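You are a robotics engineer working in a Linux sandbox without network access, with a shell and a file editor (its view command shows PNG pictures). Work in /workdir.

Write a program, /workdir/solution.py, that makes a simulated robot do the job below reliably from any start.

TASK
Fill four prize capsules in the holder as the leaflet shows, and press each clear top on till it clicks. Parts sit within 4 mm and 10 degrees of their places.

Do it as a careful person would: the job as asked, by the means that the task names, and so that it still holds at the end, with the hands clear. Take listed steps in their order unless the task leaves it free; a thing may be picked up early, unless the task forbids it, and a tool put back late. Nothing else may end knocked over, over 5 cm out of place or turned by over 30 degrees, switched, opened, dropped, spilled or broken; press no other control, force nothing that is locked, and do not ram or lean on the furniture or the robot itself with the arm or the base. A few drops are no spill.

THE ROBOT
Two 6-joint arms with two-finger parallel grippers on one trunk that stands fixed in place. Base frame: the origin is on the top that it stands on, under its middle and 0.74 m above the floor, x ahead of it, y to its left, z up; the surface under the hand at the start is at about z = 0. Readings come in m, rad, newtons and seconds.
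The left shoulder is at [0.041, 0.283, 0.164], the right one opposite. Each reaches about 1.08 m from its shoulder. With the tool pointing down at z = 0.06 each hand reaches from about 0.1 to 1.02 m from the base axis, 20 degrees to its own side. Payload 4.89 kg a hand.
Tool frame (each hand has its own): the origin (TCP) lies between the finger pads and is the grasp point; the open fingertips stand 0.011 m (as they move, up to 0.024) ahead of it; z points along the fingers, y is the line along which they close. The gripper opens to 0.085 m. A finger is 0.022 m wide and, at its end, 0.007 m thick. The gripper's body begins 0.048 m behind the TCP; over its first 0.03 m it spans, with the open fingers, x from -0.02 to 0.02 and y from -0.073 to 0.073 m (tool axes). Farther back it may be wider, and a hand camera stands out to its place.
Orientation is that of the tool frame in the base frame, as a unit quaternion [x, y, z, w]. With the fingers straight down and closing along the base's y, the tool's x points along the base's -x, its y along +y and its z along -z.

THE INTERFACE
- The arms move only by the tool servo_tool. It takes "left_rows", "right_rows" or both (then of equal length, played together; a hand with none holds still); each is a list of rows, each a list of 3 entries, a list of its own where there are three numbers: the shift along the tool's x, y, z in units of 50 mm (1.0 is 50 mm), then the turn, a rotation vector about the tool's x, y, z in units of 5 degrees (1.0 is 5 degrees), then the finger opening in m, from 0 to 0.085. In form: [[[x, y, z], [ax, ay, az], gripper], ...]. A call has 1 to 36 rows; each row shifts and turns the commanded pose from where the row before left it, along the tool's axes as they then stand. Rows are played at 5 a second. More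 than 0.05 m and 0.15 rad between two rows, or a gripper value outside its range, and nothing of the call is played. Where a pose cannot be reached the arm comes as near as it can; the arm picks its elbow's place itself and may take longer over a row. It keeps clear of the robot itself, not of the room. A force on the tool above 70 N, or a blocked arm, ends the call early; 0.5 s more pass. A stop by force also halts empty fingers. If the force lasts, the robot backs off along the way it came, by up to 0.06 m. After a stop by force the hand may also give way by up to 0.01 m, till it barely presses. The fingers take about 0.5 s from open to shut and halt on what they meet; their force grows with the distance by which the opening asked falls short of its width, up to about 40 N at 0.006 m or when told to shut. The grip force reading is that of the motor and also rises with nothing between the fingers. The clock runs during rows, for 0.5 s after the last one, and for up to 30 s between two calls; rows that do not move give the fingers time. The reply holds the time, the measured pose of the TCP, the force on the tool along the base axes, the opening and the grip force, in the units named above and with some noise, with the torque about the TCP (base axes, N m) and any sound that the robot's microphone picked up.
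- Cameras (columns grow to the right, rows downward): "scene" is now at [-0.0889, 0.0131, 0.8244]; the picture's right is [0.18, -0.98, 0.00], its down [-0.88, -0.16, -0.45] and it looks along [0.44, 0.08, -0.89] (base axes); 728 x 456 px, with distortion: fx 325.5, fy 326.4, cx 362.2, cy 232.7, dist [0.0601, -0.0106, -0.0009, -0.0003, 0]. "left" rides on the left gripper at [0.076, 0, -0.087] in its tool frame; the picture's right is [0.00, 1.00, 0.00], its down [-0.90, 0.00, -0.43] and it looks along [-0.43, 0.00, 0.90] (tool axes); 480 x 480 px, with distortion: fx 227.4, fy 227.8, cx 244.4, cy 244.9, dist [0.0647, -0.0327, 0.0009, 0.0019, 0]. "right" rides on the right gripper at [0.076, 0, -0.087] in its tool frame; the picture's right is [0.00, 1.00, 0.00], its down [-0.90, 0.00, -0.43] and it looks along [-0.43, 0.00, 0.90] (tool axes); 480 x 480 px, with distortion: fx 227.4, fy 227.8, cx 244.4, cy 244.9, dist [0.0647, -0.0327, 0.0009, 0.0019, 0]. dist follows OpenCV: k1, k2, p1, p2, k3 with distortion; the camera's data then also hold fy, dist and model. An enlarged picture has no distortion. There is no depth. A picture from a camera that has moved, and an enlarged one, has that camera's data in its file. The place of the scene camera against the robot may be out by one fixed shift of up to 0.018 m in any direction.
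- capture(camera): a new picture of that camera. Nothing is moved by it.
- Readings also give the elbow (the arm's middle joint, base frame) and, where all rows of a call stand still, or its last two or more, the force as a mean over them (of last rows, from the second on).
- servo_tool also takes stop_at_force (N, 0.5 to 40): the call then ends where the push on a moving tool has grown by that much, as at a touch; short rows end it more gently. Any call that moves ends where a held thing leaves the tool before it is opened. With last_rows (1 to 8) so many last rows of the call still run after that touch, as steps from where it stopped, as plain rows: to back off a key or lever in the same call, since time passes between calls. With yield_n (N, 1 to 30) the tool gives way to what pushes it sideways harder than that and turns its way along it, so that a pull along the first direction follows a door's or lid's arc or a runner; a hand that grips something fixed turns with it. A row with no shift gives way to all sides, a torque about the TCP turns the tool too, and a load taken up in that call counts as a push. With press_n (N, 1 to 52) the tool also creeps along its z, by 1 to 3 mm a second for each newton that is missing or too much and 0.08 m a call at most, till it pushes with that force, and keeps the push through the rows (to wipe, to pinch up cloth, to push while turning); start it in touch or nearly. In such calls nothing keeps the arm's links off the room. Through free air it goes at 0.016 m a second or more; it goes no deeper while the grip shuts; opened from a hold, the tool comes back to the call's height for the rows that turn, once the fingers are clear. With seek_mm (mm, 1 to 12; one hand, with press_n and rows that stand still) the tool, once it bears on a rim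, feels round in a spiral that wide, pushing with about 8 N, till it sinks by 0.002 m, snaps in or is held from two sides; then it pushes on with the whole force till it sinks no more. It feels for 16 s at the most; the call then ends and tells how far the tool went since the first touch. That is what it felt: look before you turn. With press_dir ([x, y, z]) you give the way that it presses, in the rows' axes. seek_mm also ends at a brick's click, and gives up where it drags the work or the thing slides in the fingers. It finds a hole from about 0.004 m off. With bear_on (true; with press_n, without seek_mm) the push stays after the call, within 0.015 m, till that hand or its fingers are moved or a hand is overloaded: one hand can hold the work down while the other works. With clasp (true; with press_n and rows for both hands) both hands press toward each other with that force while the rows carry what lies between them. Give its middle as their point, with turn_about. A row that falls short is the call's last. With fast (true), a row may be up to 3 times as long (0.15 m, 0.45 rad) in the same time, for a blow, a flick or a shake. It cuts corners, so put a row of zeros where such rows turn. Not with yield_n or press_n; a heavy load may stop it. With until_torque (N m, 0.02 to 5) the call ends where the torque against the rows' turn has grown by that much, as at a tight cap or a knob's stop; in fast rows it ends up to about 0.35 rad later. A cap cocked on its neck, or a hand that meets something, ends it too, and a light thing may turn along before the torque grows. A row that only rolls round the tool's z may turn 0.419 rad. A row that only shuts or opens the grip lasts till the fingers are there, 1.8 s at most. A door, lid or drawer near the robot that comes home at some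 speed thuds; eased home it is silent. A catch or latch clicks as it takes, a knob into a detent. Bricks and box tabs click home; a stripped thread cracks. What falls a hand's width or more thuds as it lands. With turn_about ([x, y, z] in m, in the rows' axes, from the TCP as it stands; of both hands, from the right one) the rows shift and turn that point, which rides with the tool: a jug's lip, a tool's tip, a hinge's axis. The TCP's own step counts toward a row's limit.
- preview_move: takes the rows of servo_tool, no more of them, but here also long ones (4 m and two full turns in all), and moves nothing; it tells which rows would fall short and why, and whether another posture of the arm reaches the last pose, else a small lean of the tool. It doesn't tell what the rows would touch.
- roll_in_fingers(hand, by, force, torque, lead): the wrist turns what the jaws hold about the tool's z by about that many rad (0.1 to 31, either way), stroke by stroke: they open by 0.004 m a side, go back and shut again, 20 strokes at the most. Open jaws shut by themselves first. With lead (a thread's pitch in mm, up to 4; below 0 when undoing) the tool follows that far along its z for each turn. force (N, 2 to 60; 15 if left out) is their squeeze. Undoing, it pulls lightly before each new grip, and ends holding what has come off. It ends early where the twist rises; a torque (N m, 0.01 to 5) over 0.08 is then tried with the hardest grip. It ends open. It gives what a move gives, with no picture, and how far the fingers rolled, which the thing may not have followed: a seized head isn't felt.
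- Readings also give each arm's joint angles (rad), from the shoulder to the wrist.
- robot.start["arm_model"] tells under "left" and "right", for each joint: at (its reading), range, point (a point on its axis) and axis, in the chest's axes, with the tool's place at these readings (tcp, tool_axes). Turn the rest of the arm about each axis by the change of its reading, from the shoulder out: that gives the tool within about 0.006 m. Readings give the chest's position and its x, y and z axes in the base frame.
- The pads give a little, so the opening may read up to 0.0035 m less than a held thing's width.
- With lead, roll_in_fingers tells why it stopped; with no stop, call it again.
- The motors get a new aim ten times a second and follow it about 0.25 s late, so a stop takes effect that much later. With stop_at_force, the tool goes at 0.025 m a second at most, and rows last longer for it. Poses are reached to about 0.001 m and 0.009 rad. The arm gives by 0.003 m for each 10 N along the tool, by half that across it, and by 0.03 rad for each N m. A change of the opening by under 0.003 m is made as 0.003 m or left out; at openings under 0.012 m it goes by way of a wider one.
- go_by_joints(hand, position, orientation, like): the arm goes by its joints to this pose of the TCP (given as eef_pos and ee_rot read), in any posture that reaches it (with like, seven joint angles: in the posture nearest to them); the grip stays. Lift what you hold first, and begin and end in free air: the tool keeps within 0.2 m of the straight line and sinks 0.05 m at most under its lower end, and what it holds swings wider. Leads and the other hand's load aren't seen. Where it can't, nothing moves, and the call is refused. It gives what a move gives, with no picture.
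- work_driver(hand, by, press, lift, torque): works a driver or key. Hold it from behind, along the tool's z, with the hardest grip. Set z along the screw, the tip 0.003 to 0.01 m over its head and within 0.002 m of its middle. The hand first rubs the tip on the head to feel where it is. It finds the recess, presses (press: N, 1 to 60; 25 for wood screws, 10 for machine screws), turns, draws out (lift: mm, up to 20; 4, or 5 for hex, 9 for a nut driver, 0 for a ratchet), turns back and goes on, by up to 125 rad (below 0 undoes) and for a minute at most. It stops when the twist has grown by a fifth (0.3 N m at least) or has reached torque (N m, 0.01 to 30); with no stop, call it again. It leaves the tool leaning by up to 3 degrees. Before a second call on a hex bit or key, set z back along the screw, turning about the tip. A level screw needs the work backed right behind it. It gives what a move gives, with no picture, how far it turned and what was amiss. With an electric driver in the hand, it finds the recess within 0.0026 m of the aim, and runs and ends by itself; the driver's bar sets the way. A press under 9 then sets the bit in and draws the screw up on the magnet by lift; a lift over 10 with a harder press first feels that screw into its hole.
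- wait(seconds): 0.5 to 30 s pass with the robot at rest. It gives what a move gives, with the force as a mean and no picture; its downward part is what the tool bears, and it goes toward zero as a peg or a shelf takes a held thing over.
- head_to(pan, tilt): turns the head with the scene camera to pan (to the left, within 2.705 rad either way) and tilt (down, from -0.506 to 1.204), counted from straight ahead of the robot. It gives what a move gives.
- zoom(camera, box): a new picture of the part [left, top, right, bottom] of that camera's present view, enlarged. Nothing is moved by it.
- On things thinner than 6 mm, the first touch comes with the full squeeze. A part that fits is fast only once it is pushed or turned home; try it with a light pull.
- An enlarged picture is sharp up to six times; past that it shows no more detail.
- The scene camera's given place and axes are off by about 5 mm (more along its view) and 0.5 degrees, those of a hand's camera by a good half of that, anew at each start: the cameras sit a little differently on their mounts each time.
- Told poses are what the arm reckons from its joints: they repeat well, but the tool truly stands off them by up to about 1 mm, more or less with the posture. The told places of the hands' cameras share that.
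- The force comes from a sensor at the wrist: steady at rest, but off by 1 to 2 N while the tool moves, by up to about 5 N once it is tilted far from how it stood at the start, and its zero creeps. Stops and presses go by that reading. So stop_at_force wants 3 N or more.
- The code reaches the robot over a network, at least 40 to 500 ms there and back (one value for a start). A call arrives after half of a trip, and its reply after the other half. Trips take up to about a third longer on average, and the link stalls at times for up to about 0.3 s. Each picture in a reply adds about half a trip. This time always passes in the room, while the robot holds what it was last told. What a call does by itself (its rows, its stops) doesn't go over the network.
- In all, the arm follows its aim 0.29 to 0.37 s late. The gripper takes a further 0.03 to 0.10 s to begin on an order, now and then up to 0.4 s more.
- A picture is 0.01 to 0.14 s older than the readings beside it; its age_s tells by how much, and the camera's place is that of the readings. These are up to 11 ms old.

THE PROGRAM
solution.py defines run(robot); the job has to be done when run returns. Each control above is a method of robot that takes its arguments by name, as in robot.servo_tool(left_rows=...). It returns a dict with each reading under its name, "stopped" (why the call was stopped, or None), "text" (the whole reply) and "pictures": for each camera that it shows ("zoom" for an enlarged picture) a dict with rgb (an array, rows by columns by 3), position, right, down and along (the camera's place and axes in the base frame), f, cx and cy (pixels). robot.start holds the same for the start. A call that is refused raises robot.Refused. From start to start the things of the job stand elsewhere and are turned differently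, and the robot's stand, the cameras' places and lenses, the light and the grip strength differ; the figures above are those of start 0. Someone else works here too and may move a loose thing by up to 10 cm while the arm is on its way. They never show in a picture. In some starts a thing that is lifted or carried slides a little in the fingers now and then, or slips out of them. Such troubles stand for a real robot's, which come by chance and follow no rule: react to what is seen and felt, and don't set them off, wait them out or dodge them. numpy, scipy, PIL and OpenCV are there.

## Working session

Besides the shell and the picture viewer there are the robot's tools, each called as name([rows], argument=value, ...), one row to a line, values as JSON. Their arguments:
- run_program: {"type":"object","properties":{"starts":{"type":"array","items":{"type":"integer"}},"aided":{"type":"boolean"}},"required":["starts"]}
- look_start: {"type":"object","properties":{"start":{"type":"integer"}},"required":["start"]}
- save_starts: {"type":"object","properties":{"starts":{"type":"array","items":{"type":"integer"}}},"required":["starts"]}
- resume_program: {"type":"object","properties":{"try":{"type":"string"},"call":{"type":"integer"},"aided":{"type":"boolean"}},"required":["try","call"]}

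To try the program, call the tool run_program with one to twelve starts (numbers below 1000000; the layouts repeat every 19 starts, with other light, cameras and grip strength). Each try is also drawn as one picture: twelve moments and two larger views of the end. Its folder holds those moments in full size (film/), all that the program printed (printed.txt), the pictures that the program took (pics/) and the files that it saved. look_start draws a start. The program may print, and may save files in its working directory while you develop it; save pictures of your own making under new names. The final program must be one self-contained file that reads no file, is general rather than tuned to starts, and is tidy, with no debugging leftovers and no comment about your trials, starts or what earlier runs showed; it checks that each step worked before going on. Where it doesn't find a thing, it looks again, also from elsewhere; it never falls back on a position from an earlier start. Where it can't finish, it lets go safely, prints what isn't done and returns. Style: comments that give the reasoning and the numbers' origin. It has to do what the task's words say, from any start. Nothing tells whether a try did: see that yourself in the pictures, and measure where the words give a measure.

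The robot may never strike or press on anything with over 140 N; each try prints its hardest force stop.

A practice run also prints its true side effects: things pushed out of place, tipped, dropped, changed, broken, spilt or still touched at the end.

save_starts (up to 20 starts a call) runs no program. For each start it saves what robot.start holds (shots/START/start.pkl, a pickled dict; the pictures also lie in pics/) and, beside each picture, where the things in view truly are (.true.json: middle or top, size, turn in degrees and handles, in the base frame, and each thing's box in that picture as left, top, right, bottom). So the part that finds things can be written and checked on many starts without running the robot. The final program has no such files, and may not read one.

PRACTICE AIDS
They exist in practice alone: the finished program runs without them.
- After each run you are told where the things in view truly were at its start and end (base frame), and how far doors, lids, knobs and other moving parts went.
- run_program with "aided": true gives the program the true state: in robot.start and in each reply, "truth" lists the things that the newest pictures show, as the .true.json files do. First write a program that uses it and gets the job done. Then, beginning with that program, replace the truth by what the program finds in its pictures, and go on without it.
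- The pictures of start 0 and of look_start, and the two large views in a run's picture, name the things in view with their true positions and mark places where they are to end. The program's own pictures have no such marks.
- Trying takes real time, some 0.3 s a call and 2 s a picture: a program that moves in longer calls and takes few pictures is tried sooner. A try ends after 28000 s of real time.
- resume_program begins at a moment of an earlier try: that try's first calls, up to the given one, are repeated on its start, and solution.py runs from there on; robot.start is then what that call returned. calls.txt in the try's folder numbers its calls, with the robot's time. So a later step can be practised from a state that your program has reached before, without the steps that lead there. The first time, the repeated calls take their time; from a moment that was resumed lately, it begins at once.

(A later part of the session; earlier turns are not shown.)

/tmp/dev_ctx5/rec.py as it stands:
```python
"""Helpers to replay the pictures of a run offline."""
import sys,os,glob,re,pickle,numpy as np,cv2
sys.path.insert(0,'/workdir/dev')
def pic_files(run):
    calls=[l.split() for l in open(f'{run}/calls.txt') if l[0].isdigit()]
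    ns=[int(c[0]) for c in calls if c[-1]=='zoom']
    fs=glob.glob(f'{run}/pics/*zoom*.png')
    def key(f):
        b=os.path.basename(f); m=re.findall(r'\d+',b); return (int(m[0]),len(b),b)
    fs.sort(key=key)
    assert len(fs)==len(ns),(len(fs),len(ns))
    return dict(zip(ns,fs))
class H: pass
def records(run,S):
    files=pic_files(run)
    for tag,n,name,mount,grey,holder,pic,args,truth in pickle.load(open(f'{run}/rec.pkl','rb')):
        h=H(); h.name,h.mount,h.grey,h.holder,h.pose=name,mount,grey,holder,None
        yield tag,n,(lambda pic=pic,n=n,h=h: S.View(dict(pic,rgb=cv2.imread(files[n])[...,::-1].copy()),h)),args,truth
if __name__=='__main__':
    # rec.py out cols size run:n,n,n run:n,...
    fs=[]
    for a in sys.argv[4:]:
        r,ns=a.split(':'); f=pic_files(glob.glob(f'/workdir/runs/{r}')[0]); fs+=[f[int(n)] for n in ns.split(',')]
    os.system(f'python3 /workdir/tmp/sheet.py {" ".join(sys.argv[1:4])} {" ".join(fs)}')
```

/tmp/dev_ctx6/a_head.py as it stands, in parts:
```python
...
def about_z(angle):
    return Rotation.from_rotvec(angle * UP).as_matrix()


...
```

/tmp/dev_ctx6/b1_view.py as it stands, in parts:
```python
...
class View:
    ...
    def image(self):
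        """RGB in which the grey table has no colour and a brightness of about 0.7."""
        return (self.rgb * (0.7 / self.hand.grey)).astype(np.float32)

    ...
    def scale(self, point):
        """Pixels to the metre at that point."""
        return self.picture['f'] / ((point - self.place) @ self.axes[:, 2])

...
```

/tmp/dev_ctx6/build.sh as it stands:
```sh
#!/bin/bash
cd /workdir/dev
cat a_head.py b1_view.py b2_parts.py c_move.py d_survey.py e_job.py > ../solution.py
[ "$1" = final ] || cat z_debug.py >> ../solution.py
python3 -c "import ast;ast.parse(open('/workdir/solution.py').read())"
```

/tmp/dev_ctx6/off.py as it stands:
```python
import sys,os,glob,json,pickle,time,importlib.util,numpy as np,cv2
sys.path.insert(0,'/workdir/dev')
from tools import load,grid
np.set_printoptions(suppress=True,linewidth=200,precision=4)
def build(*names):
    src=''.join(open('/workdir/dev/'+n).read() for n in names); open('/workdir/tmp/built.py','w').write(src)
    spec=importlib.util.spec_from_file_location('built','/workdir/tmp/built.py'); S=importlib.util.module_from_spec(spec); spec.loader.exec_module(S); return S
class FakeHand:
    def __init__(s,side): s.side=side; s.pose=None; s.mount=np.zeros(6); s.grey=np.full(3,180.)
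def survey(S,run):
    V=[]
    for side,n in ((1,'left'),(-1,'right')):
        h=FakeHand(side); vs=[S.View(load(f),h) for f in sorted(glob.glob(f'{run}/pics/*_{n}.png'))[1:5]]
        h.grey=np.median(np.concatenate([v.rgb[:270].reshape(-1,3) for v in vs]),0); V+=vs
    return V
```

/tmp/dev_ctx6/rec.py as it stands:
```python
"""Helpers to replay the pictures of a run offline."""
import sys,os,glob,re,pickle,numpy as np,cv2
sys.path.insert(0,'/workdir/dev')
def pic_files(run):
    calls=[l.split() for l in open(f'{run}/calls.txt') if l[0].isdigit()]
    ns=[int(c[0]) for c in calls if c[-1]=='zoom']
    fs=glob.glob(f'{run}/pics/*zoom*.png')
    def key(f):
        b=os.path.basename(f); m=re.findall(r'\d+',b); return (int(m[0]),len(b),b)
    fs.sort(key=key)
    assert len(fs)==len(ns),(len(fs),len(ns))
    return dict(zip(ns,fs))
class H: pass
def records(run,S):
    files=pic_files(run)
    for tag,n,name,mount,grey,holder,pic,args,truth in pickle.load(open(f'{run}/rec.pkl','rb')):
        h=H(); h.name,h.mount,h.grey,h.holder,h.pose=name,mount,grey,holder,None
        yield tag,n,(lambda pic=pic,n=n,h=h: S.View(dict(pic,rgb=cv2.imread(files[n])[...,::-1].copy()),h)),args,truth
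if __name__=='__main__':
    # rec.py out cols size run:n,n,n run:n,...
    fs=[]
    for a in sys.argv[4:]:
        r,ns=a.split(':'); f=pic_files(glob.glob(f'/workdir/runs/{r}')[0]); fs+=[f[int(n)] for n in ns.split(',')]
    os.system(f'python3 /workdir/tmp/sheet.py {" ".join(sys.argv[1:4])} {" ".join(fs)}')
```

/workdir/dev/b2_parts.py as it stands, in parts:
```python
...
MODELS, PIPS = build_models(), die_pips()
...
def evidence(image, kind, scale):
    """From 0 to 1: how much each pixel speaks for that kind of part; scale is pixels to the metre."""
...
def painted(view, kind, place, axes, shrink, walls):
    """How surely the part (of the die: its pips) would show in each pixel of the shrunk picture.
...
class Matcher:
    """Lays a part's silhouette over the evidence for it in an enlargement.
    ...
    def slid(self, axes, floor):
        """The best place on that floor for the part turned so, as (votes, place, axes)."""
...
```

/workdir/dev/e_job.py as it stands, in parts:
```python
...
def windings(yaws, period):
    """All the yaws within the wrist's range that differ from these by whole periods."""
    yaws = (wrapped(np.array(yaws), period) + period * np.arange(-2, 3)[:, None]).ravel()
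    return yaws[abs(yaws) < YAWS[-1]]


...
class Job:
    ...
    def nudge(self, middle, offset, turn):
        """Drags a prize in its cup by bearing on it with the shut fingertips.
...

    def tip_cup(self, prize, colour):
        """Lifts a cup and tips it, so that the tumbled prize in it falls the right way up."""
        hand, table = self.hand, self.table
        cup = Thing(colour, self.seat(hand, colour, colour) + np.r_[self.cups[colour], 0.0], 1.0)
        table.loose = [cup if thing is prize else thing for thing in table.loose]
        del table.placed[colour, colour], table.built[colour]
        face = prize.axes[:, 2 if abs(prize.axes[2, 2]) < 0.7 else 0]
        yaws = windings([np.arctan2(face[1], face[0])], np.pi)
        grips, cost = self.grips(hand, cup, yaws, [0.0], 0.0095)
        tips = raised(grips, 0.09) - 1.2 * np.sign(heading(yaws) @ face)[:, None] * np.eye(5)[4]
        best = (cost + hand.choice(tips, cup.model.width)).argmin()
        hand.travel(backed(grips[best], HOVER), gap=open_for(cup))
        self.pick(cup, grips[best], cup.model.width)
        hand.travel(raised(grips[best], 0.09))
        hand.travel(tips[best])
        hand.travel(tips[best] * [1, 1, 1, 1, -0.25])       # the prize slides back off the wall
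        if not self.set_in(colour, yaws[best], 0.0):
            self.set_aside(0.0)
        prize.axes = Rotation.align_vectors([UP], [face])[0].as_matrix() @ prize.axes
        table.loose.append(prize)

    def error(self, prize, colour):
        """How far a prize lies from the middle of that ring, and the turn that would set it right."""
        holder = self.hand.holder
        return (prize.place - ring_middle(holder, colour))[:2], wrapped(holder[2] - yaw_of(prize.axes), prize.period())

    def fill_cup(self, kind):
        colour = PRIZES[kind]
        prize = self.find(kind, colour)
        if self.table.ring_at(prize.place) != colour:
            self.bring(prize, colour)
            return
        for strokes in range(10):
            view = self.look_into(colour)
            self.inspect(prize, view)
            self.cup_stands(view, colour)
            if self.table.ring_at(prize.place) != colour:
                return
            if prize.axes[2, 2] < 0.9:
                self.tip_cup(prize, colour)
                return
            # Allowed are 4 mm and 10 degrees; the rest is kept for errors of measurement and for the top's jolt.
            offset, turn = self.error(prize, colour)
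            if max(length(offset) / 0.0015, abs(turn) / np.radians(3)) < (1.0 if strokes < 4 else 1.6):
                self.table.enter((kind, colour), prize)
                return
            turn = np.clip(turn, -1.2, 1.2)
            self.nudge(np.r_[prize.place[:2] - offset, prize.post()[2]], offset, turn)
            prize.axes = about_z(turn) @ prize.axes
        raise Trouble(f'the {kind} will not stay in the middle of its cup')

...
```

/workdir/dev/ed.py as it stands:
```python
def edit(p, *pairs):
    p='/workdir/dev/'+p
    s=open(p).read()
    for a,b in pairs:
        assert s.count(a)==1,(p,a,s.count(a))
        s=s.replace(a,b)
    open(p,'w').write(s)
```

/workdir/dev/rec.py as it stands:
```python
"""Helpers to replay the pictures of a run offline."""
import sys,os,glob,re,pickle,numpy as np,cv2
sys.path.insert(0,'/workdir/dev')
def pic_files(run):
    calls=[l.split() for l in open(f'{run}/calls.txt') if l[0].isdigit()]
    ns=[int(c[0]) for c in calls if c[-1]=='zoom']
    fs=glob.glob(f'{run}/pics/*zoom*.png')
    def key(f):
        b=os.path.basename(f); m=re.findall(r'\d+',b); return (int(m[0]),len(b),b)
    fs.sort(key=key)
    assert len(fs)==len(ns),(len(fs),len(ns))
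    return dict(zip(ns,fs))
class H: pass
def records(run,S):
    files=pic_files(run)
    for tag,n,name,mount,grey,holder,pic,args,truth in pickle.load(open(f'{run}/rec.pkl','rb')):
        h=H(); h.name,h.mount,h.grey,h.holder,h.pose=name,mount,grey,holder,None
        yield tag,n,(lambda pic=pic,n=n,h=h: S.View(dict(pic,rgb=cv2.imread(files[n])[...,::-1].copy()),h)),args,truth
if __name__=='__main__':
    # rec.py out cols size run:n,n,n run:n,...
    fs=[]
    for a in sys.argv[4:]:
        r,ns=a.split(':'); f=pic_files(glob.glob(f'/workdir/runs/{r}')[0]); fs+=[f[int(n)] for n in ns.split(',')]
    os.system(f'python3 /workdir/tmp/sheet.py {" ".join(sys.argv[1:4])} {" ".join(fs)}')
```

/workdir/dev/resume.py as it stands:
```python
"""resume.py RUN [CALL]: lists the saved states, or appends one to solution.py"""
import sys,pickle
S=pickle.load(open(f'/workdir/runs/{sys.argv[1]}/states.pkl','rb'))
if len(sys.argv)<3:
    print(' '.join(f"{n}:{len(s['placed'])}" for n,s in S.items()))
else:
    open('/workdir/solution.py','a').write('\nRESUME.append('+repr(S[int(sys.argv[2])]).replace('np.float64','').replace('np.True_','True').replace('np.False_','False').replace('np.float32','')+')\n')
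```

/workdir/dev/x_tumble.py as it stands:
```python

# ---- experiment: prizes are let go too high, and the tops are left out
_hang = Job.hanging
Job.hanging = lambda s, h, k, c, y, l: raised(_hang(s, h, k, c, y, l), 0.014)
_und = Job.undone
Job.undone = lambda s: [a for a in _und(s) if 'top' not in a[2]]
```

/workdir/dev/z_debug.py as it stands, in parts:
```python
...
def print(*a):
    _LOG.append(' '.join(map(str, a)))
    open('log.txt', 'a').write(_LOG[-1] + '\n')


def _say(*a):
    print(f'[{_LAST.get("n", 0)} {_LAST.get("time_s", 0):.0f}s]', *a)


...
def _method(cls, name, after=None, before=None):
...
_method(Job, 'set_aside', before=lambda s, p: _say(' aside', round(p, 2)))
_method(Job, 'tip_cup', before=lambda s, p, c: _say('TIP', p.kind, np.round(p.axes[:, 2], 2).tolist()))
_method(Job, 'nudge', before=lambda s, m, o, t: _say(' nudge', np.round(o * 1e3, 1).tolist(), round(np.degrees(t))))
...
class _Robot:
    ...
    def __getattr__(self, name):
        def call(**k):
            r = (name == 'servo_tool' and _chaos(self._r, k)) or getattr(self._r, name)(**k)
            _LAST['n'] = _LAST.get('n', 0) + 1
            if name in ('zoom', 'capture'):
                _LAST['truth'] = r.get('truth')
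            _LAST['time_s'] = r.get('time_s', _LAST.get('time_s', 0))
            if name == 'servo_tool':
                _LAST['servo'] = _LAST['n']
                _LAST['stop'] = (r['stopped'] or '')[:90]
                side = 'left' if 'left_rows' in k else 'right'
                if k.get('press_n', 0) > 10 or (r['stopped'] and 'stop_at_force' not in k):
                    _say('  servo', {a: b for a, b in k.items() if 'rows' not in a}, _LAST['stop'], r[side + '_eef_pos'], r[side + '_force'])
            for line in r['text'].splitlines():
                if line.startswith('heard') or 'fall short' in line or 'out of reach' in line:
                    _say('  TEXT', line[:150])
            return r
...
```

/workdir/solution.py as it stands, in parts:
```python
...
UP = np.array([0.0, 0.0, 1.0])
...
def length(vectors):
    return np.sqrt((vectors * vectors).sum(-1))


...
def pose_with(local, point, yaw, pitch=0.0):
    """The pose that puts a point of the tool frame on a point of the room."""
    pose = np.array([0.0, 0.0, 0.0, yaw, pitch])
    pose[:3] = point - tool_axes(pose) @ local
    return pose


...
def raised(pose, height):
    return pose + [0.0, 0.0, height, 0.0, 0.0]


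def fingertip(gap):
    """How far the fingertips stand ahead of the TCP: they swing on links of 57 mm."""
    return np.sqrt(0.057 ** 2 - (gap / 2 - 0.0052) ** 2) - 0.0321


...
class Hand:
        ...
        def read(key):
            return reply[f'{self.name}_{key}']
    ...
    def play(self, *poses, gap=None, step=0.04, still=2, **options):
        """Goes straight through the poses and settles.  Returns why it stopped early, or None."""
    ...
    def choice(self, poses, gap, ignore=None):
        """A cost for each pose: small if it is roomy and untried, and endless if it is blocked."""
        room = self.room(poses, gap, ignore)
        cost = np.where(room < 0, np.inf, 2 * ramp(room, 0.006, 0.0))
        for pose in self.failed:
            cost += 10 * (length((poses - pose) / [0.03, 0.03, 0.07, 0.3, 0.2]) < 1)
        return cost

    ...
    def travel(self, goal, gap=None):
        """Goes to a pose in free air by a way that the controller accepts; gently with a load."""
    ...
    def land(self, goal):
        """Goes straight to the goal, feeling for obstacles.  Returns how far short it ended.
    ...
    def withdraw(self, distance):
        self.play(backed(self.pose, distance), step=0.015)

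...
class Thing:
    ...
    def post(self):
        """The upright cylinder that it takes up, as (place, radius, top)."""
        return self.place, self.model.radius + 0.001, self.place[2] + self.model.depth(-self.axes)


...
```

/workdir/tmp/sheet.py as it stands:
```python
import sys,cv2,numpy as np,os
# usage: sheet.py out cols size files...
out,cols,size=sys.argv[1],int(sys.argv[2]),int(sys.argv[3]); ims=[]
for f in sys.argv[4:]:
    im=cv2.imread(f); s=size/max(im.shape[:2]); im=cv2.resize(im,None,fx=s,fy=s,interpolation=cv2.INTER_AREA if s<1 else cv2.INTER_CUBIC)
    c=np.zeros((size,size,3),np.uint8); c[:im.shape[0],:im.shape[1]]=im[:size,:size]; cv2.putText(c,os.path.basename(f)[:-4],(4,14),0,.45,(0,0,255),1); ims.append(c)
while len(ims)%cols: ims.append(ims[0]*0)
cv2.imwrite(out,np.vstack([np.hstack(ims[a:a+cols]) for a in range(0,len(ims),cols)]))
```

```bash
cd /workdir; for r in 0 13; do echo == $r; grep -E "lie (heart|star|flower|die)|TIP|nudge|Try|Stop|Error|error" runs/032_start$r/log.txt | cut -c1-125 | head -42; done; python3 dev/resume.py 032_start0; grep -E " lie (green|yellow|blue|pink)" runs/032_start13/log.txt | cut -c1-100
```

```text
== 0
[143 209s]  lie heart r [0.347, -0.196, 0.008] q 0.95 err [0.5, 0.5, 0.0] yaw -0 tilt 0/0
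[146 212s]  lie heart r [0.346, -0.196, 0.008] q 0.95 err [0.4, 0.8, 0.0] yaw 0 tilt 0/0
[163 238s]  lie heart r [0.204, -0.042, 0.019] q 0.68 err [-0.0, 0.2, 0.1] yaw 95 tilt 90/90
[163 238s] TIP heart [-0.83, -0.56, -0.0]
[193 277s]  lie heart r [0.202, -0.039, 0.019] q 0.80 err [-0.7, 0.7, 0.1] yaw 82 tilt 90/90
[193 277s] TIP heart [-0.89, -0.45, 0.0]
[221 310s]  lie heart r [0.202, -0.039, 0.019] q 0.82 err [0.3, 0.3, 0.1] yaw 88 tilt 90/90
[221 310s] TIP heart [-0.76, -0.65, 0.0]
[249 345s]  lie heart r [0.202, -0.039, 0.019] q 0.81 err [-0.0, 0.1, 0.1] yaw 82 tilt 90/90
[249 345s] TIP heart [-0.82, -0.57, -0.0]
[277 379s]  lie heart r [0.202, -0.038, 0.019] q 0.83 err [0.4, 0.6, 0.1] yaw 83 tilt 90/90
[277 379s] TIP heart [-0.81, -0.59, -0.0]
[305 412s]  lie heart r [0.203, -0.039, 0.019] q 0.80 err [-0.0, 0.4, 0.1] yaw 88 tilt 90/90
[305 412s] TIP heart [-0.74, -0.68, -0.0]
[335 449s]  lie heart r [0.203, -0.039, 0.019] q 0.81 err [-0.1, 0.1, 0.1] yaw 86 tilt 90/90
[335 449s] TIP heart [-0.75, -0.66, -0.0]
[365 486s]  lie heart r [0.202, -0.039, 0.019] q 0.81 err [0.4, 0.3, 0.1] yaw 80 tilt 90/90
[365 486s] TIP heart [-0.81, -0.58, 0.0]
[393 520s]  lie heart r [0.202, -0.039, 0.019] q 0.81 err [0.4, 0.2, 0.1] yaw 86 tilt 90/90
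[393 520s] TIP heart [-0.75, -0.66, 0.0]
[421 554s]  lie heart r [0.203, -0.038, 0.019] q 0.81 err [0.6, 0.8, 0.1] yaw 90 tilt 90/90
[421 554s] TIP heart [-0.71, -0.7, 0.0]
[449 587s]  lie heart r [0.202, -0.039, 0.019] q 0.81 err [-0.5, -0.1, 0.1] yaw 82 tilt 90/90
[449 587s] TIP heart [-0.82, -0.58, 0.0]
[477 620s]  lie heart r [0.202, -0.039, 0.019] q 0.81 err [-0.5, -0.0, 0.1] yaw 82 tilt 90/90
[477 620s] TIP heart [-0.81, -0.59, -0.0]
[507 658s]  lie heart r [0.202, -0.038, 0.019] q 0.80 err [-0.7, 0.5, 0.1] yaw 80 tilt 90/90
[507 658s] TIP heart [-0.83, -0.56, 0.0]
[535 691s]  lie heart r [0.202, -0.039, 0.019] q 0.83 err [0.2, 0.3, 0.1] yaw 85 tilt 90/90
[535 691s] TIP heart [-0.76, -0.65, 0.0]
[563 725s]  lie heart r [0.202, -0.039, 0.019] q 0.81 err [-0.8, 0.3, 0.1] yaw 81 tilt 90/90
[563 725s] TIP heart [-0.8, -0.6, -0.0]
[593 761s]  lie heart r [0.203, -0.038, 0.019] q 0.82 err [0.5, 0.7, 0.1] yaw 86 tilt 90/90
[593 761s] TIP heart [-0.73, -0.68, 0.0]
[621 795s]  lie heart r [0.203, -0.038, 0.019] q 0.81 err [0.9, 0.6, 0.1] yaw 86 tilt 90/90
[621 795s] TIP heart [-0.73, -0.68, 0.0]
[651 832s]  lie heart r [0.202, -0.038, 0.019] q 0.82 err [0.1, 0.5, 0.1] yaw 81 tilt 90/90
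[651 832s] TIP heart [-0.79, -0.61, -0.0]
[679 866s]  lie heart r [0.202, -0.038, 0.019] q 0.82 err [0.2, 1.0, 0.1] yaw 87 tilt 90/90
[679 866s] TIP heart [-0.7, -0.71, -0.0]
Stopped: 20 attempts have not got the blue cup on its ring.  Not done: the blue cup on its ring; the heart in the blue cup; t
== 13
[174 274s]  lie heart r [0.463, -0.205, 0.008] q 0.97 err [0.0, 0.9, 0.0] yaw -0 tilt 0/0
[193 305s]  lie heart r [0.245, 0.057, 0.019] q 0.89 err [-0.2, 0.5, -0.0] yaw 0 tilt 0/0
[193 305s]  nudge [-2.6, -1.1] 65
[203 318s]  lie heart r [0.247, 0.059, 0.019] q 0.91 err [-0.7, 0.0, -0.0] yaw -0 tilt 0/0
[208 327s]  lie die l [0.348, 0.391, 0.009] q 0.86 err [-0.0, 0.8, 0.0] yaw 0 tilt 0/0
[225 354s]  lie die l [0.25, 0.143, 0.021] q 0.86 err [0.1, 1.1, -0.0] yaw 0 tilt 0/0
[225 354s]  nudge [2.3, 0.3] -44
[235 367s]  lie die l [0.248, 0.143, 0.021] q 0.84 err [0.0, 0.8, -0.0] yaw 0 tilt 0/0
[238 369s]  lie star l [0.177, 0.179, 0.008] q 0.94 err [-0.0, 0.4, 0.0] yaw 0 tilt 0/0
[241 373s]  lie star l [0.177, 0.179, 0.008] q 0.95 err [-0.3, 0.7, 0.0] yaw 1 tilt 0/0
[258 399s]  lie star l [0.33, 0.057, 0.019] q 0.75 err [-0.7, 0.9, -0.0] yaw 71 tilt 0/0
[258 399s]  nudge [-1.5, -1.5] 11
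[268 411s]  lie star l [0.332, 0.058, 0.019] q 0.81 err [-0.5, 0.0, -0.0] yaw -1 tilt 0/0
[271 415s]  lie flower l [0.44, 0.44, 0.008] q 0.81 err [-0.0, 0.7, 0.0] yaw -72 tilt 0/0
[288 442s]  lie flower l [0.336, 0.143, 0.019] q 0.73 err [-0.8, 0.8, -0.0] yaw 73 tilt 0/0
[288 442s]  nudge [3.7, 0.1] -15
[298 454s]  lie flower l [0.332, 0.143, 0.019] q 0.73 err [-0.6, 0.6, -0.0] yaw 72 tilt 0/0
54:0 72:0 74:1 92:1 94:2 112:2 114:3 135:3 137:4 160:4 187:3 189:4 215:3 217:4 243:3 245:4 271:3 273:4 299:3 301:4 329:3 331:4 359:3 361:4 387:3 389:4 415:3 417:4 443:3 445:4 471:3 473:4 501:3 503:4 529:3 531:4 557:3 559:4 587:3 589:4 615:3 617:4 645:3 647:4 673:3 675:4 703:3
[58 94s]  lie green l [0.132, 0.281, 0.014] q 0.95 err [-0.6, 1.1, -0.0] tilt 0/0
[74 121s]  lie green l [0.257, 0.263, 0.014] q 0.91 err [-0.6, 1.5, 0.0] tilt 0/0
[94 149s]  lie yellow l [0.417, 0.141, 0.014] q 0.92 err [-0.5, 0.8, 0.0] tilt 0/0
[114 177s]  lie blue l [0.217, 0.439, 0.014] q 0.93 err [-0.6, 0.4, 0.0] tilt 0/0
[130 204s]  lie blue l [0.257, 0.262, 0.014] q 0.91 err [-0.6, 1.4, 0.0] tilt 0/0
[150 233s]  lie pink l [0.422, 0.246, 0.014] q 0.91 err [-0.5, 1.4, 0.0] tilt 0/0
```

```bash
cd /workdir; python3 dev/rec.py tmp/a.png 4 400 032_start0:163,193,221 032_start13:271; sed -n '/^\[163/,/^\[193/p' runs/032_start0/log.txt | cut -c1-150
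```

```text
[163 238s]  lie heart r [0.204, -0.042, 0.019] q 0.68 err [-0.0, 0.2, 0.1] yaw 95 tilt 90/90
[163 238s]  cup blue True err [0.4, 0.6, 0.0] tilt 0/0
[163 238s] TIP heart [-0.83, -0.56, -0.0]
[165 242s] pick blue right [0.198, -0.041, 0.04, 0.592, 0.0]
[173 254s]  held blue q 0.62 moved [0.2, 0.2, -0.8] err [0.9, 0.5, 0.6] tilt 0/2 | exp err [1.1, 0.5, -0.2] tilt 0/2 gap 0.0502 18.5
[182 265s]  held blue q 0.63 moved [0.2, -0.0, -0.0] err [-0.0, -0.2, 0.4] tilt 1/2 | exp err [0.1, -0.1, 0.4] tilt 1/2 gap 0.0502 18.8
[185 270s]  put short 1.7 [0.3, -0.3, 1.6] [0.199, -0.041, 0.038, 0.592, 0.0]
[190 275s]  cup blue True err [0.2, 0.7, 0.0] tilt 0/0
[193 277s]  lie heart r [0.202, -0.039, 0.019] q 0.80 err [-0.7, 0.7, 0.1] yaw 82 tilt 90/90
```

View /workdir/tmp/a.png

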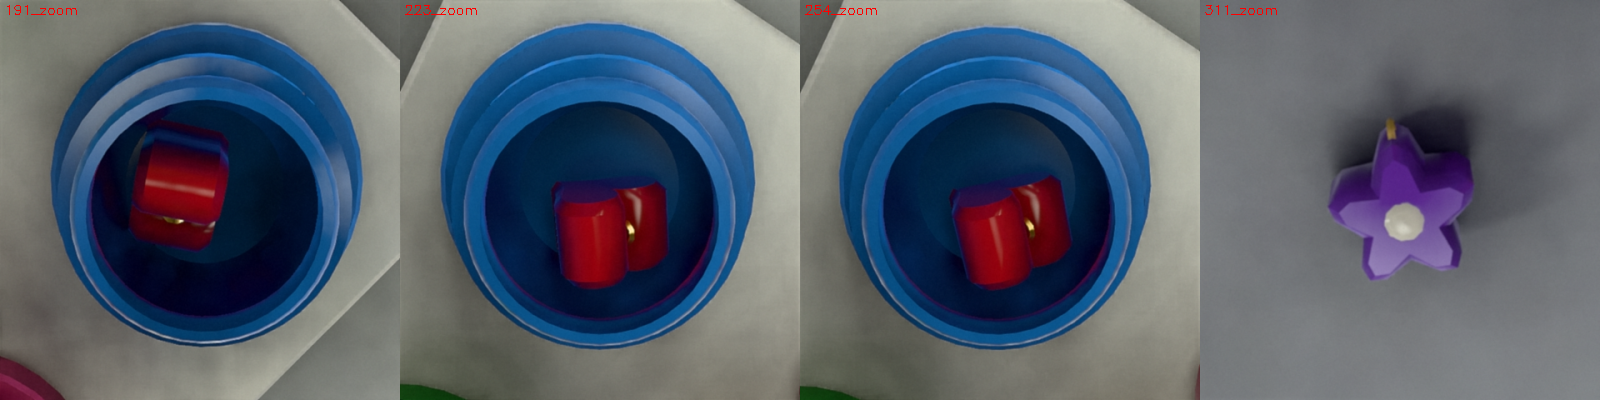

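```bash
cd /workdir/dev; python3 - <<'E'
from ed import edit
s=open('e_job.py').read()
a=s.index('    def tip_cup('); b=s.index('    def error(')
s=s[:a]+'''    def topple(self, prize, way):
        """Lays down a prize that stands on edge in its cup, so that its upper end goes that way.

        Pushed, it would only slide.  So the corner of the leaning fingertips bears on it nearly
        over the edge that it is to tip about, and then follows the arc until it falls.
        """
        hand, spot = self.hand, np.r_[prize.place[:2], prize.post()[2]] + 0.0035 * way
        poses = np.array([pose_with(np.array([0.011 * np.sign(lean), 0.0, fingertip(0)]), spot, yaw, lean)
                          for lean in (0.55, -0.55)
                          for yaw in windings([np.arctan2(way[1], way[0]) + np.pi * (lean < 0)], 2 * np.pi)])
        pose = poses[(hand.choice(raised(poses, 0.015), 0.0) + 0.3 * abs(poses[:, 3] - hand.pose[3])).argmin()]
        hand.travel(raised(pose, 0.015), gap=0.0)
        if hand.land(raised(pose, -0.002)) < 0.004:
            hand.play(hand.pose + np.r_[0.011 * way - 0.003 * UP, 0.0, 0.0], step=0.002, stop_at_force=15)
        hand.withdraw(0.025)
        prize.axes = cv2.Rodrigues(np.pi / 2 * np.cross(UP, way))[0] @ prize.axes

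'''+s[b:]
open('e_job.py','w').write(s)
edit('e_job.py',
("np.array([0.011 * np.sign(lean), 0.0, fingertip(0)])","np.array([-0.011 * np.sign(lean), 0.0, fingertip(0)])"),
('''            if prize.axes[2, 2] < 0.9:
                self.tip_cup(prize, colour)
                return
''','''            if abs(prize.axes[2, 2]) < 0.5 and kind != 'die':
                # It needs room to fall into, so it is first drawn 4 mm back from the middle.
                way = -prize.axes[:, 2]
                offset = self.error(prize, colour)[0] + 0.004 * way[:2]
                if length(offset) < 0.002 or strokes % 4 == 3:
                    self.topple(prize, way)
                else:
                    self.nudge(np.r_[prize.place[:2] - self.error(prize, colour)[0], prize.post()[2]], offset, 0.0)
                continue
'''))
edit('z_debug.py',("_method(Job, 'tip_cup', before=lambda s, p, c: _say('TIP', p.kind, np.round(p.axes[:, 2], 2).tolist()))",
"_method(Job, 'topple', before=lambda s, p, w: _say('TOPPLE', p.kind, np.round(w, 2).tolist()))"),
("if k.get('press_n', 0) > 10 or","if k.get('press_n', 0) > 6 or k.get('stop_at_force') == 15 or"))
E
./build.sh; cat x_tumble.py >> ../solution.py; python3 resume.py 032_start0 160; sed -n 158,163p ../runs/032_start0/calls.txt
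```

```text
158 232.1 s servo_tool
159 233.6 s servo_tool
160 235.4 s servo_tool
161 235.5 s preview_move
162 237.6 s servo_tool
163 237.7 s zoom
```

resume_program(try="032_start0", call=160, aided=true)

```text
start 0: the program ran to its end; ended at 893 s after 519 calls; force stops 0; side effects: none; picture: runs/033_start0/film.png
truly, at the start (base frame, m): capsule cup middle [0.014, 0.16, 0.014], turned 38.0 degrees; dice prize middle [0.258, 0.254, 0.009], turned 103.0 degrees; capsule cup middle [0.251, 0.148, 0.014], turned -159.0 degrees; heart prize middle [0.346, -0.197, 0.008], turned 144.0 degrees; capsule cup middle [0.326, 0.294, 0.014], turned -175.0 degrees; flower prize middle [0.159, 0.264, 0.008], turned 149.0 degrees; capsule cup middle [0.368, 0.214, 0.014], turned -165.0 degrees; star prize middle [0.296, -0.173, 0.008], turned 168.0 degrees; capsule top middle [0.363, 0.094, 0.014], turned 176.0 degrees; capsule top middle [0.149, -0.266, 0.014], turned -32.0 degrees; capsule top middle [0.216, -0.165, 0.014], turned 127.0 degrees; capsule top middle [0.285, -0.274, 0.014], turned 176.0 degrees; leaflet middle [0.525, 0.01, 0.133], turned -91.0 degrees; twine reel middle [0.57, -0.48, 0.03], turned -100.0 degrees; twine reel middle [0.57, 0.48, 0.03], turned 180.0 degrees
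truly, at the end (base frame, m): capsule cup middle [0.198, 0.042, 0.022], turned 38.0 degrees; dice prize middle [0.198, 0.042, 0.021], turned -90.0 degrees; capsule cup middle [0.198, -0.042, 0.022], turned -166.0 degrees; heart prize middle [0.198, -0.042, 0.02], turned -88.0 degrees; capsule cup middle [0.283, 0.042, 0.022], turned 179.0 degrees; flower prize middle [0.281, 0.043, 0.02], turned -126.0 degrees; capsule cup middle [0.282, -0.042, 0.022], turned -166.0 degrees; star prize middle [0.284, -0.041, 0.02], turned -89.0 degrees; capsule top middle [0.363, 0.094, 0.014], turned 176.0 degrees; capsule top middle [0.149, -0.266, 0.014], turned -32.0 degrees; capsule top middle [0.216, -0.165, 0.014], turned 127.0 degrees; capsule top middle [0.285, -0.274, 0.014], turned 176.0 degrees; case cover middle [0.342, 0.688, 0.058], turned -90.0 degrees; twine reel middle [0.56, 0.59, 0.03], turned -140.0 degrees; twine reel middle [0.57, -0.48, 0.03], turned -100.0 degrees
```

```bash
cd /workdir; ls runs/033_start0; grep -E "lie (heart|star|flower|die)|TOPPLE|nudge|Try|Stop|Error|error|servo|cup .* False" runs/033_start0/log.txt | cut -c1-135 | head -80
```

```text
calls.txt
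film
film.png
log.txt
pics
printed.txt
rec.pkl
solution.py
states.pkl
[163 238s]  lie heart r [0.204, -0.042, 0.019] q 0.65 err [0.1, 0.1, 0.1] yaw 91 tilt 90/90
[163 238s]  nudge [9.5, 1.3] 0
[173 248s]  lie heart r [0.203, -0.042, 0.019] q 0.65 err [-0.5, 0.4, 0.1] yaw 99 tilt 90/90
[173 248s]  nudge [8.7, 1.9] 0
[183 259s]  lie heart r [0.203, -0.042, 0.019] q 0.65 err [-0.2, 0.3, 0.1] yaw 92 tilt 90/90
[183 259s]  nudge [8.2, 1.4] 0
[193 270s]  lie heart r [0.201, -0.041, 0.019] q 0.65 err [0.2, 0.7, 0.1] yaw 92 tilt 90/90
[193 270s] TOPPLE heart [0.88, 0.47, 0.0]
[198 280s]   servo {'stop_at_force': 15}  [0.2169, -0.0327, 0.0551] [-0.3, 1.5, 1.1]
[202 284s]  lie heart r [0.201, -0.038, 0.019] q 0.76 err [-0.4, 4.3, 0.1] yaw -173 tilt 90/90
[202 284s]  nudge [0.3, 6.8] 0
[212 295s]  lie heart r [0.201, -0.04, 0.019] q 0.76 err [0.8, 4.3, 0.1] yaw -173 tilt 90/90
[212 295s]  nudge [0.5, 4.8] 0
[222 306s]  lie heart r [0.2, -0.043, 0.019] q 0.75 err [0.3, 5.1, 0.1] yaw -173 tilt 90/90
[222 306s] TOPPLE heart [-0.57, 0.82, 0.0]
[227 316s]   servo {'stop_at_force': 15}  [0.1896, -0.0282, 0.0536] [-0.6, -0.2, -1.4]
[231 320s]  lie heart r [0.2, -0.046, 0.019] q 0.66 err [-0.1, 0.5, 0.1] yaw 90 tilt 90/90
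[231 320s] TOPPLE heart [-0.87, -0.48, 0.0]
[236 330s]   servo {'stop_at_force': 15}  [0.1849, -0.0545, 0.0567] [-0.1, -0.9, 7.1]
[240 334s]  lie heart r [0.201, -0.039, 0.019] q 0.75 err [0.4, 4.6, 0.1] yaw -176 tilt 90/90
[240 334s]  nudge [1.0, 5.1] 0
[250 344s]  lie heart r [0.2, -0.043, 0.019] q 0.75 err [-0.6, 5.0, 0.1] yaw -175 tilt 90/90
[250 344s] TOPPLE heart [-0.59, 0.8, 0.0]
[255 355s]   servo {'stop_at_force': 15}  [0.1895, -0.0293, 0.0536] [-0.3, -0.3, -1.1]
Trying again: the heart will not stay in the middle of its cup.
[262 361s]  lie heart r [0.201, -0.048, 0.019] q 0.67 err [-0.1, 0.3, 0.1] yaw 87 tilt 90/90
[262 361s]  nudge [-0.7, -8.4] 0
[272 372s]  lie heart r [0.201, -0.046, 0.019] q 0.65 err [1.2, -0.0, 0.1] yaw 93 tilt 90/90
[272 372s]  nudge [-0.2, -7.0] 0
[282 383s]  lie heart r [0.2, -0.044, 0.019] q 0.66 err [0.3, 0.1, 0.1] yaw 89 tilt 90/90
[282 383s]  nudge [-1.3, -4.7] 0
[292 394s]  lie heart r [0.202, -0.041, 0.019] q 0.64 err [0.6, 0.3, 0.1] yaw 96 tilt 90/90
[292 394s] TOPPLE heart [-0.81, -0.59, 0.0]
[297 404s]   servo {'stop_at_force': 15}  [0.1873, -0.0512, 0.0553] [0.0, -1.4, -1.1]
[301 408s]  lie heart r [0.205, -0.035, 0.019] q 0.72 err [0.7, 4.9, 0.1] yaw -177 tilt 90/90
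[301 408s]  nudge [4.4, 9.5] 0
[311 419s]  lie heart r [0.204, -0.037, 0.019] q 0.74 err [0.9, 5.0, 0.1] yaw -179 tilt 90/90
[311 419s]  nudge [3.7, 7.6] 0
[321 429s]  lie heart r [0.202, -0.04, 0.019] q 0.75 err [0.4, 5.3, 0.1] yaw -174 tilt 90/90
[321 429s]  nudge [2.0, 4.8] 0
[331 440s]  lie heart r [0.201, -0.043, 0.019] q 0.74 err [0.1, 4.5, 0.1] yaw -174 tilt 90/90
[331 440s] TOPPLE heart [-0.58, 0.81, 0.0]
[336 450s]   servo {'stop_at_force': 15}  [0.1903, -0.0278, 0.0537] [-0.9, -0.4, -1.5]
[340 454s]  lie heart r [0.201, -0.046, 0.019] q 0.67 err [-0.1, 0.6, 0.1] yaw 90 tilt 90/90
[340 454s]  nudge [-0.7, -7.1] 0
[350 465s]  lie heart r [0.202, -0.043, 0.019] q 0.66 err [-0.1, 0.7, 0.1] yaw 94 tilt 90/90
[350 465s]  nudge [0.5, -4.3] 0
Trying again: the heart will not stay in the middle of its cup.
[390 513s]  lie heart l [0.207, -0.038, 0.016] q 0.63 err [4.6, 5.0, -3.5] yaw -165 tilt 0/90
[432 567s]  lie heart r [0.198, -0.038, 0.015] q 0.55 err [-3.7, 5.2, -3.5] yaw 5 tilt 0/90
[435 569s]  lie heart r [0.319, -0.123, 0.016] q 0.00 err [117.1, -80.2, -3.5] yaw 32 tilt 0/90
[438 571s]  lie heart r [0.176, 0.037, 0.015] q 0.11 err [-25.6, 80.3, -3.5] yaw -58 tilt 0/90
[441 573s]  lie heart r [0.203, 0.048, 0.016] q 0.00 err [1.2, 90.9, -3.5] yaw 39 tilt 0/90
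[444 575s]  lie heart r [0.198, -0.042, 0.019] q 0.74 err [-3.7, 1.2, 0.1] yaw 13 tilt 90/90
[444 575s]  nudge [2.9, -3.5] 0
[454 586s]  lie heart r [0.199, -0.043, 0.019] q 0.75 err [-4.3, 1.5, 0.1] yaw 12 tilt 90/90
[454 586s]  nudge [3.3, -4.3] 0
[464 597s]  lie heart r [0.199, -0.043, 0.019] q 0.75 err [-4.4, 1.9, 0.1] yaw 14 tilt 90/90
[464 597s]  nudge [3.4, -4.7] 0
[474 608s]  lie heart r [0.199, -0.043, 0.019] q 0.75 err [-4.5, 1.9, 0.1] yaw 13 tilt 90/90
[474 608s] TOPPLE heart [0.7, -0.72, 0.0]
[479 617s]   servo {'stop_at_force': 15}  [0.2118, -0.0556, 0.0585] [-0.3, -0.2, 9.9]
[483 621s]  lie heart r [0.202, -0.044, 0.019] q 0.66 err [0.6, 0.4, 0.1] yaw 90 tilt 90/90
[483 621s]  nudge [6.8, -0.1] 0
[493 632s]  lie heart r [0.199, -0.044, 0.019] q 0.65 err [0.9, 0.2, 0.1] yaw 90 tilt 90/90
[493 632s]  nudge [4.2, -0.3] 0
[503 642s]  lie heart r [0.196, -0.043, 0.019] q 0.61 err [0.0, -0.3, 0.1] yaw 89 tilt 90/90
[503 642s] TOPPLE heart [0.83, 0.55, -0.0]
[508 653s]   servo {'stop_at_force': 15}  [0.2113, -0.0321, 0.0558] [-0.5, 1.6, 5.9]
[512 657s]  lie heart r [0.194, -0.045, 0.019] q 0.78 err [0.6, 0.4, 0.1] yaw 88 tilt 90/90
[512 657s] TOPPLE heart [0.83, 0.56, 0.0]
[517 665s]   servo {'stop_at_force': 15}  [0.2091, -0.0338, 0.055] [0.0, 2.4, 5.2]
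[521 669s]  lie heart r [0.198, -0.043, 0.019] q 0.90 err [0.2, 1.0, -0.0] yaw -3 tilt 0/0
[521 669s]  nudge [0.1, -1.7] -59
[531 681s]  lie heart r [0.197, -0.041, 0.019] q 0.91 err [-0.5, 1.4, -0.0] yaw -2 tilt 0/0
[536 694s]  lie die l [0.26, 0.255, 0.009] q 0.80 err [1.5, 1.0, 0.0] yaw -1 tilt 0/0
[539 696s]  lie die l [0.26, 0.255, 0.009] q 0.78 err [1.7, 1.2, 0.0] yaw 0 tilt 0/0
[556 723s]  lie die l [0.198, 0.045, 0.021] q 0.80 err [1.0, 0.9, -0.0] yaw -0 tilt 0/0
[556 723s]  nudge [-1.4, 2.3] -16
[566 734s]  lie die l [0.199, 0.042, 0.021] q 0.82 err [1.1, 0.4, -0.0] yaw 0 tilt 0/0
```

```bash
cd /workdir; cat tmp/r1.py; python3 - <<'E'
import sys; sys.path.insert(0,'/workdir/dev')
s=open('/workdir/dev/rec.py').read()
print(open('/workdir/runs/033_start0/calls.txt').read()[:120])
E
ls runs/033_start0/pics | head -5; grep -c zoom runs/033_start0/calls.txt; ls runs/033_start0/pics/*zoom*.png | wc -l
```

```text
# replay prize fits of runs: r1.py tag maxcount runs...
import sys; sys.path.insert(0,'/workdir/dev')
from off import *; import rec
S=build('a_head.py','b1_view.py','b2_parts.py')
def diff(kind,r,truth):
    name='cup' if kind in S.RINGS else 'dice' if kind=='die' else kind
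    c=[a for a in truth if name in a['name']]
    if not c: return 'no truth'
    t=min(c,key=lambda a:np.linalg.norm(np.array(a['centre'])-r.place)); c=np.array(t['centre']); c[2]=np.mean(t['foot_top_z']); y=np.radians(t['yaw']+90)
    if kind in('star','flower') and t['tilt']<20: c=c-0.0011*S.heading(np.array(y))
    return f"err {np.round((r.place-c)*1e3,1).tolist()} yaw {np.degrees(S.wrapped(S.yaw_of(r.axes)-y,S.MODELS[kind].period or 1e-9)):.0f} tilt {np.degrees(np.arccos(np.clip(r.axes[2,2],-1,1))):.0f}/{t['tilt']}"
for run in sys.argv[3:]:
    k=0
    for tag,n,view,args,truth in rec.records(run,S):
        if tag=='cup' or args[0] not in S.PRIZES: continue
        t=tag if tag=='held' or args[2]<0.005 else 'in'
        if t!=sys.argv[1]: continue
        t0=time.time(); r=(S.measure if tag=='lie' else S.measure_held)(view(),*args)
        print(n,t,args[0],f'q {r.quality:.2f}',diff(args[0],r,truth),f'{time.time()-t0:.1f}s'); k+=1
        if k>=int(sys.argv[2]): break
1 3.5 s servo_tool
2 7.2 s servo_tool
3 7.2 s preview_move
4 9.5 s servo_tool
5 9.6 s capture
6 9.7 s preview_move
7 11.
192_zoom.json
192_zoom.png
203_zoom.json
203_zoom.png
213_zoom.json
86
57
```

```bash
cd /workdir; sed -i 's/    assert len(fs)==len(ns),(len(fs),len(ns))/    ns=ns[len(ns)-len(fs):]/' dev/rec.py
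cat > tmp/ov.py <<'E'
# ov.py cols run:n,n ... : picture with the fitted silhouette and the evidence
import sys; sys.path.insert(0,'/workdir/dev')
from off import *; import rec
S=build('a_head.py','b1_view.py','b2_parts.py')
out=[]
for a in sys.argv[2:]:
    run,ns=a.split(':'); ns=set(map(int,ns.split(',')))
    for tag,n,view,args,truth in rec.records('/workdir/runs/'+run,S):
        if n not in ns or tag=='cup': continue
        v=view(); kind=args[0]; r=(S.measure if tag=='lie' else S.measure_held)(v,*args)
        im=np.clip(np.sqrt(v.image().clip(0))*255,0,255).astype(np.uint8)[...,::-1].copy()
        m=S.painted(v,kind,r.place,r.axes,1.0,0.15)
        ev=(S.evidence(v.image(),kind,v.scale(r.place)).clip(0,1)*255).astype(np.uint8); ev=cv2.cvtColor(ev,cv2.COLOR_GRAY2BGR)
        for th,c in ((0,(0,255,255)),(0.6,(0,255,0))):
            for I in (im,ev): cv2.drawContours(I,cv2.findContours((m>th).astype(np.uint8),cv2.RETR_LIST,cv2.CHAIN_APPROX_NONE)[0],-1,c,1)
        t=np.vstack([cv2.resize(im,(300,300),interpolation=cv2.INTER_AREA),cv2.resize(ev,(300,300),interpolation=cv2.INTER_AREA)])
        cv2.putText(t,f'{n} q{r.quality:.2f} z{r.axes[2,2]:.1f}',(3,14),0,0.5,(0,0,255),1); out.append(t)
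c=int(sys.argv[1]); out+=[out[0]*0]*(-len(out)%c)
cv2.imwrite('/workdir/tmp/a.png',np.vstack([np.hstack(out[i:i+c]) for i in range(0,len(out),c)]))
E
python3 tmp/ov.py 6 033_start0:163,193,202,222,231,474; grep -E "lie (heart|star|flower|die)|TOPPLE|nudge|Try|Stop|Error|error|servo|cup .* False" runs/033_start0/log.txt | cut -c1-135 | tail -n +81
```

```text
[572 752s]  lie star r [0.296, -0.171, 0.008] q 0.95 err [-0.2, 0.6, 0.0] yaw 144 tilt 0/0
[575 754s]  lie star r [0.296, -0.171, 0.008] q 0.95 err [-0.1, 0.9, 0.0] yaw 144 tilt 0/0
[592 778s]  lie star r [0.285, -0.045, 0.019] q 0.86 err [-0.1, -0.2, -0.0] yaw -1 tilt 0/0
[592 778s]  nudge [2.7, -3.7] -9
[602 789s]  lie star r [0.283, -0.041, 0.019] q 0.85 err [0.0, -0.4, -0.0] yaw -0 tilt 0/0
[607 800s]  lie flower l [0.161, 0.266, 0.008] q 0.87 err [1.1, 0.6, 0.0] yaw 144 tilt 0/0
[623 828s]  lie flower l [0.218, 0.178, 0.008] q 0.86 err [1.4, 1.1, 0.0] yaw 73 tilt 0/0
[640 850s]  lie flower l [0.291, 0.043, 0.019] q 0.84 err [1.0, 1.2, -3.0] yaw 47 tilt 180/129
[640 850s]  nudge [7.6, 0.7] -60
[648 858s]  lie flower l [0.291, 0.044, 0.019] q 0.86 err [1.1, 1.6, -2.5] yaw 49 tilt 180/134
[648 858s]  nudge [7.7, 1.1] -62
[656 865s]  lie flower l [0.29, 0.044, 0.019] q 0.89 err [0.3, 1.6, -3.0] yaw 51 tilt 180/140
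[656 865s]  nudge [6.9, 1.1] -64
[666 878s]  lie flower l [0.286, 0.039, 0.019] q 0.92 err [1.6, 0.5, -0.0] yaw 37 tilt 180/180
[666 878s]  nudge [2.1, -3.0] -12
[676 888s]  lie flower l [0.283, 0.042, 0.019] q 0.92 err [1.7, -0.6, -0.0] yaw 35 tilt 180/180
```

View /workdir/tmp/a.png

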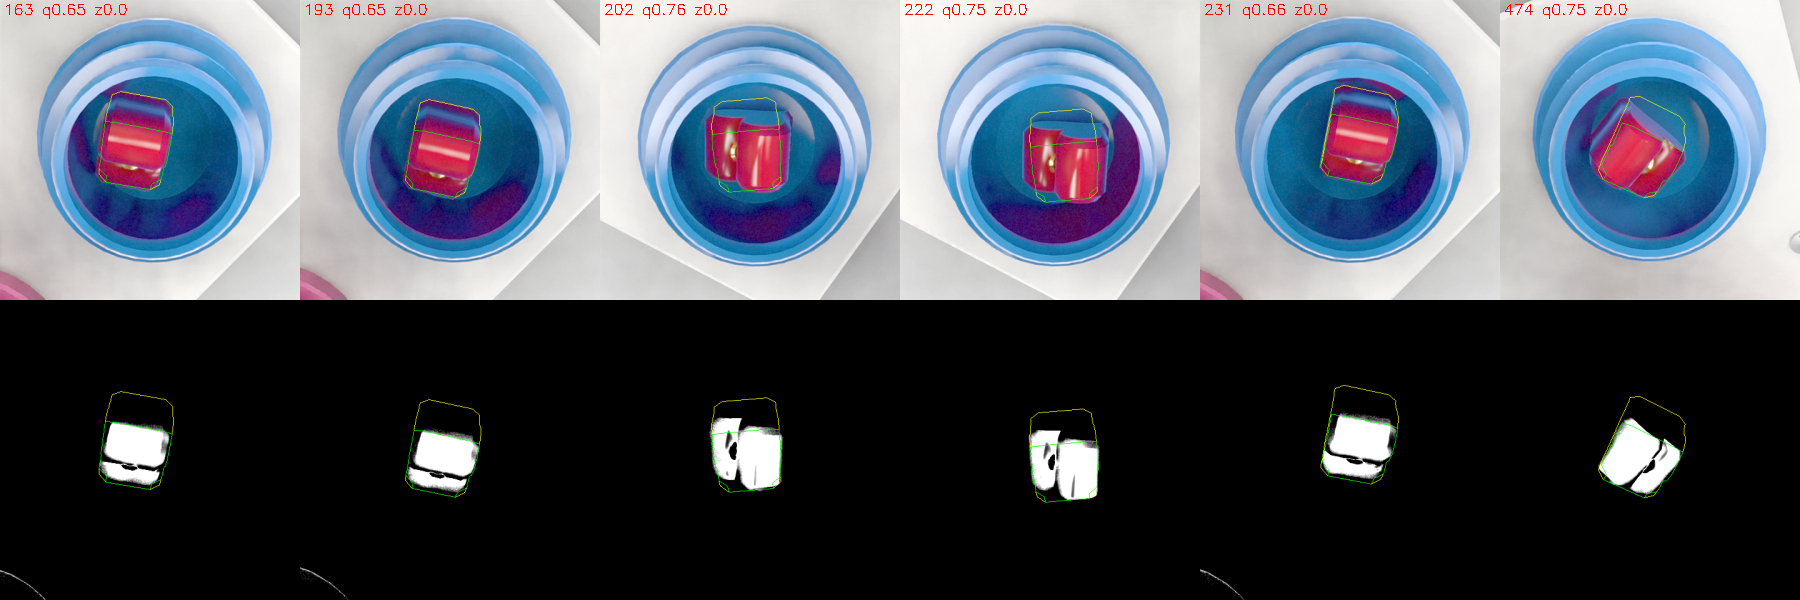

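```bash
cd /workdir; cat > tmp/t14.py <<'E'
import sys; sys.path.insert(0,'/workdir/dev')
from off import *; import rec
S=build('a_head.py','b1_view.py','b2_parts.py')
out=[]
for tag,n,view,args,truth in rec.records('/workdir/runs/033_start0',S):
    if n not in (202,474) or tag!='lie': continue
    v=view(); kind,near,floor=args; M=S.Matcher(v,kind,near,True)
    print([ (a['centre'],a['yaw'],a['tilt']) for a in truth if 'heart' in a['name']], M.shown.sum())
    for rest in S.MODELS[kind].tumbled:
        r=[M.slid(S.about_z(y)@rest,floor) for y in np.arange(0,6.28,0.13)]
        vs=np.array([x[0] for x in r]); pk=[i for i in range(len(r)) if vs[i]>=vs[i-1] and vs[i]>=vs[(i+1)%len(r)]]
        print(np.round(rest[2],2),[(int(vs[i]),np.round(r[i][1][:2]*1e3).tolist(),int(np.degrees(np.arctan2(r[i][2][1,2],r[i][2][0,2])))) for i in pk])
        for i in sorted(pk,key=lambda i:-vs[i])[:4]:
            im=np.clip(np.sqrt(v.image().clip(0))*255,0,255).astype(np.uint8)[...,::-1].copy()
            m=S.painted(v,kind,r[i][1],r[i][2],1.0,0.15)
            for th,c in ((0,(0,255,255)),(0.6,(0,255,0))):
                cv2.drawContours(im,cv2.findContours((m>th).astype(np.uint8),cv2.RETR_LIST,cv2.CHAIN_APPROX_NONE)[0],-1,c,1)
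            h=im.shape[0]; t=cv2.resize(im[h//4:h*3//4,h//4:h*3//4],(240,240)); cv2.putText(t,f'{int(vs[i])}',(3,14),0,0.5,(0,255,0),1); out.append(t)
c=8; out+=[out[0]*0]*(-len(out)%c)
cv2.imwrite('/workdir/tmp/a.png',np.vstack([np.hstack(out[i:i+c]) for i in range(0,len(out),c)]))
E
python3 tmp/t14.py
```

```text
[([0.201, -0.042, 0.019], -62.0, 90)] 2342.9514
[ 0.67 -0.74  0.  ] [(1621, [201.0, -37.0], -52), (1435, [199.0, -36.0], 0), (902, [196.0, -39.0], 81), (1078, [197.0, -41.0], 140), (1473, [201.0, -41.0], -144)]
[ 0.67  0.74 -0.  ] [(1076, [197.0, -40.0], -52), (1464, [201.0, -41.0], 29), (1436, [201.0, -41.0], 44), (1621, [201.0, -37.0], 126)]
[-1.  0.  0.] [(1160, [198.0, -39.0], -52), (1164, [198.0, -40.0], -37), (1204, [198.0, -40.0], -15), (1236, [199.0, -39.0], 6), (1215, [198.0, -38.0], 21), (1179, [198.0, -40.0], 133), (1234, [199.0, -39.0], -174), (899, [198.0, -39.0], -99)]
[([0.203, -0.045, 0.019], -59.0, 90)] 2175.938
[ 0.67 -0.74  0.  ] [(940, [204.0, -41.0], -75), (1077, [198.0, -39.0], 58), (1097, [198.0, -41.0], 73), (1431, [198.0, -43.0], 133), (1345, [202.0, -44.0], -152)]
[ 0.67  0.74 -0.  ] [(1435, [198.0, -43.0], -45), (1359, [202.0, -44.0], 21), (944, [204.0, -41.0], 103), (1078, [198.0, -40.0], -114), (1097, [198.0, -41.0], -92)]
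[-1.  0.  0.] [(939, [201.0, -41.0], -52), (978, [201.0, -40.0], 29), (953, [201.0, -41.0], 126), (732, [201.0, -40.0], 170), (975, [201.0, -40.0], -144), (862, [200.0, -42.0], -99)]
```

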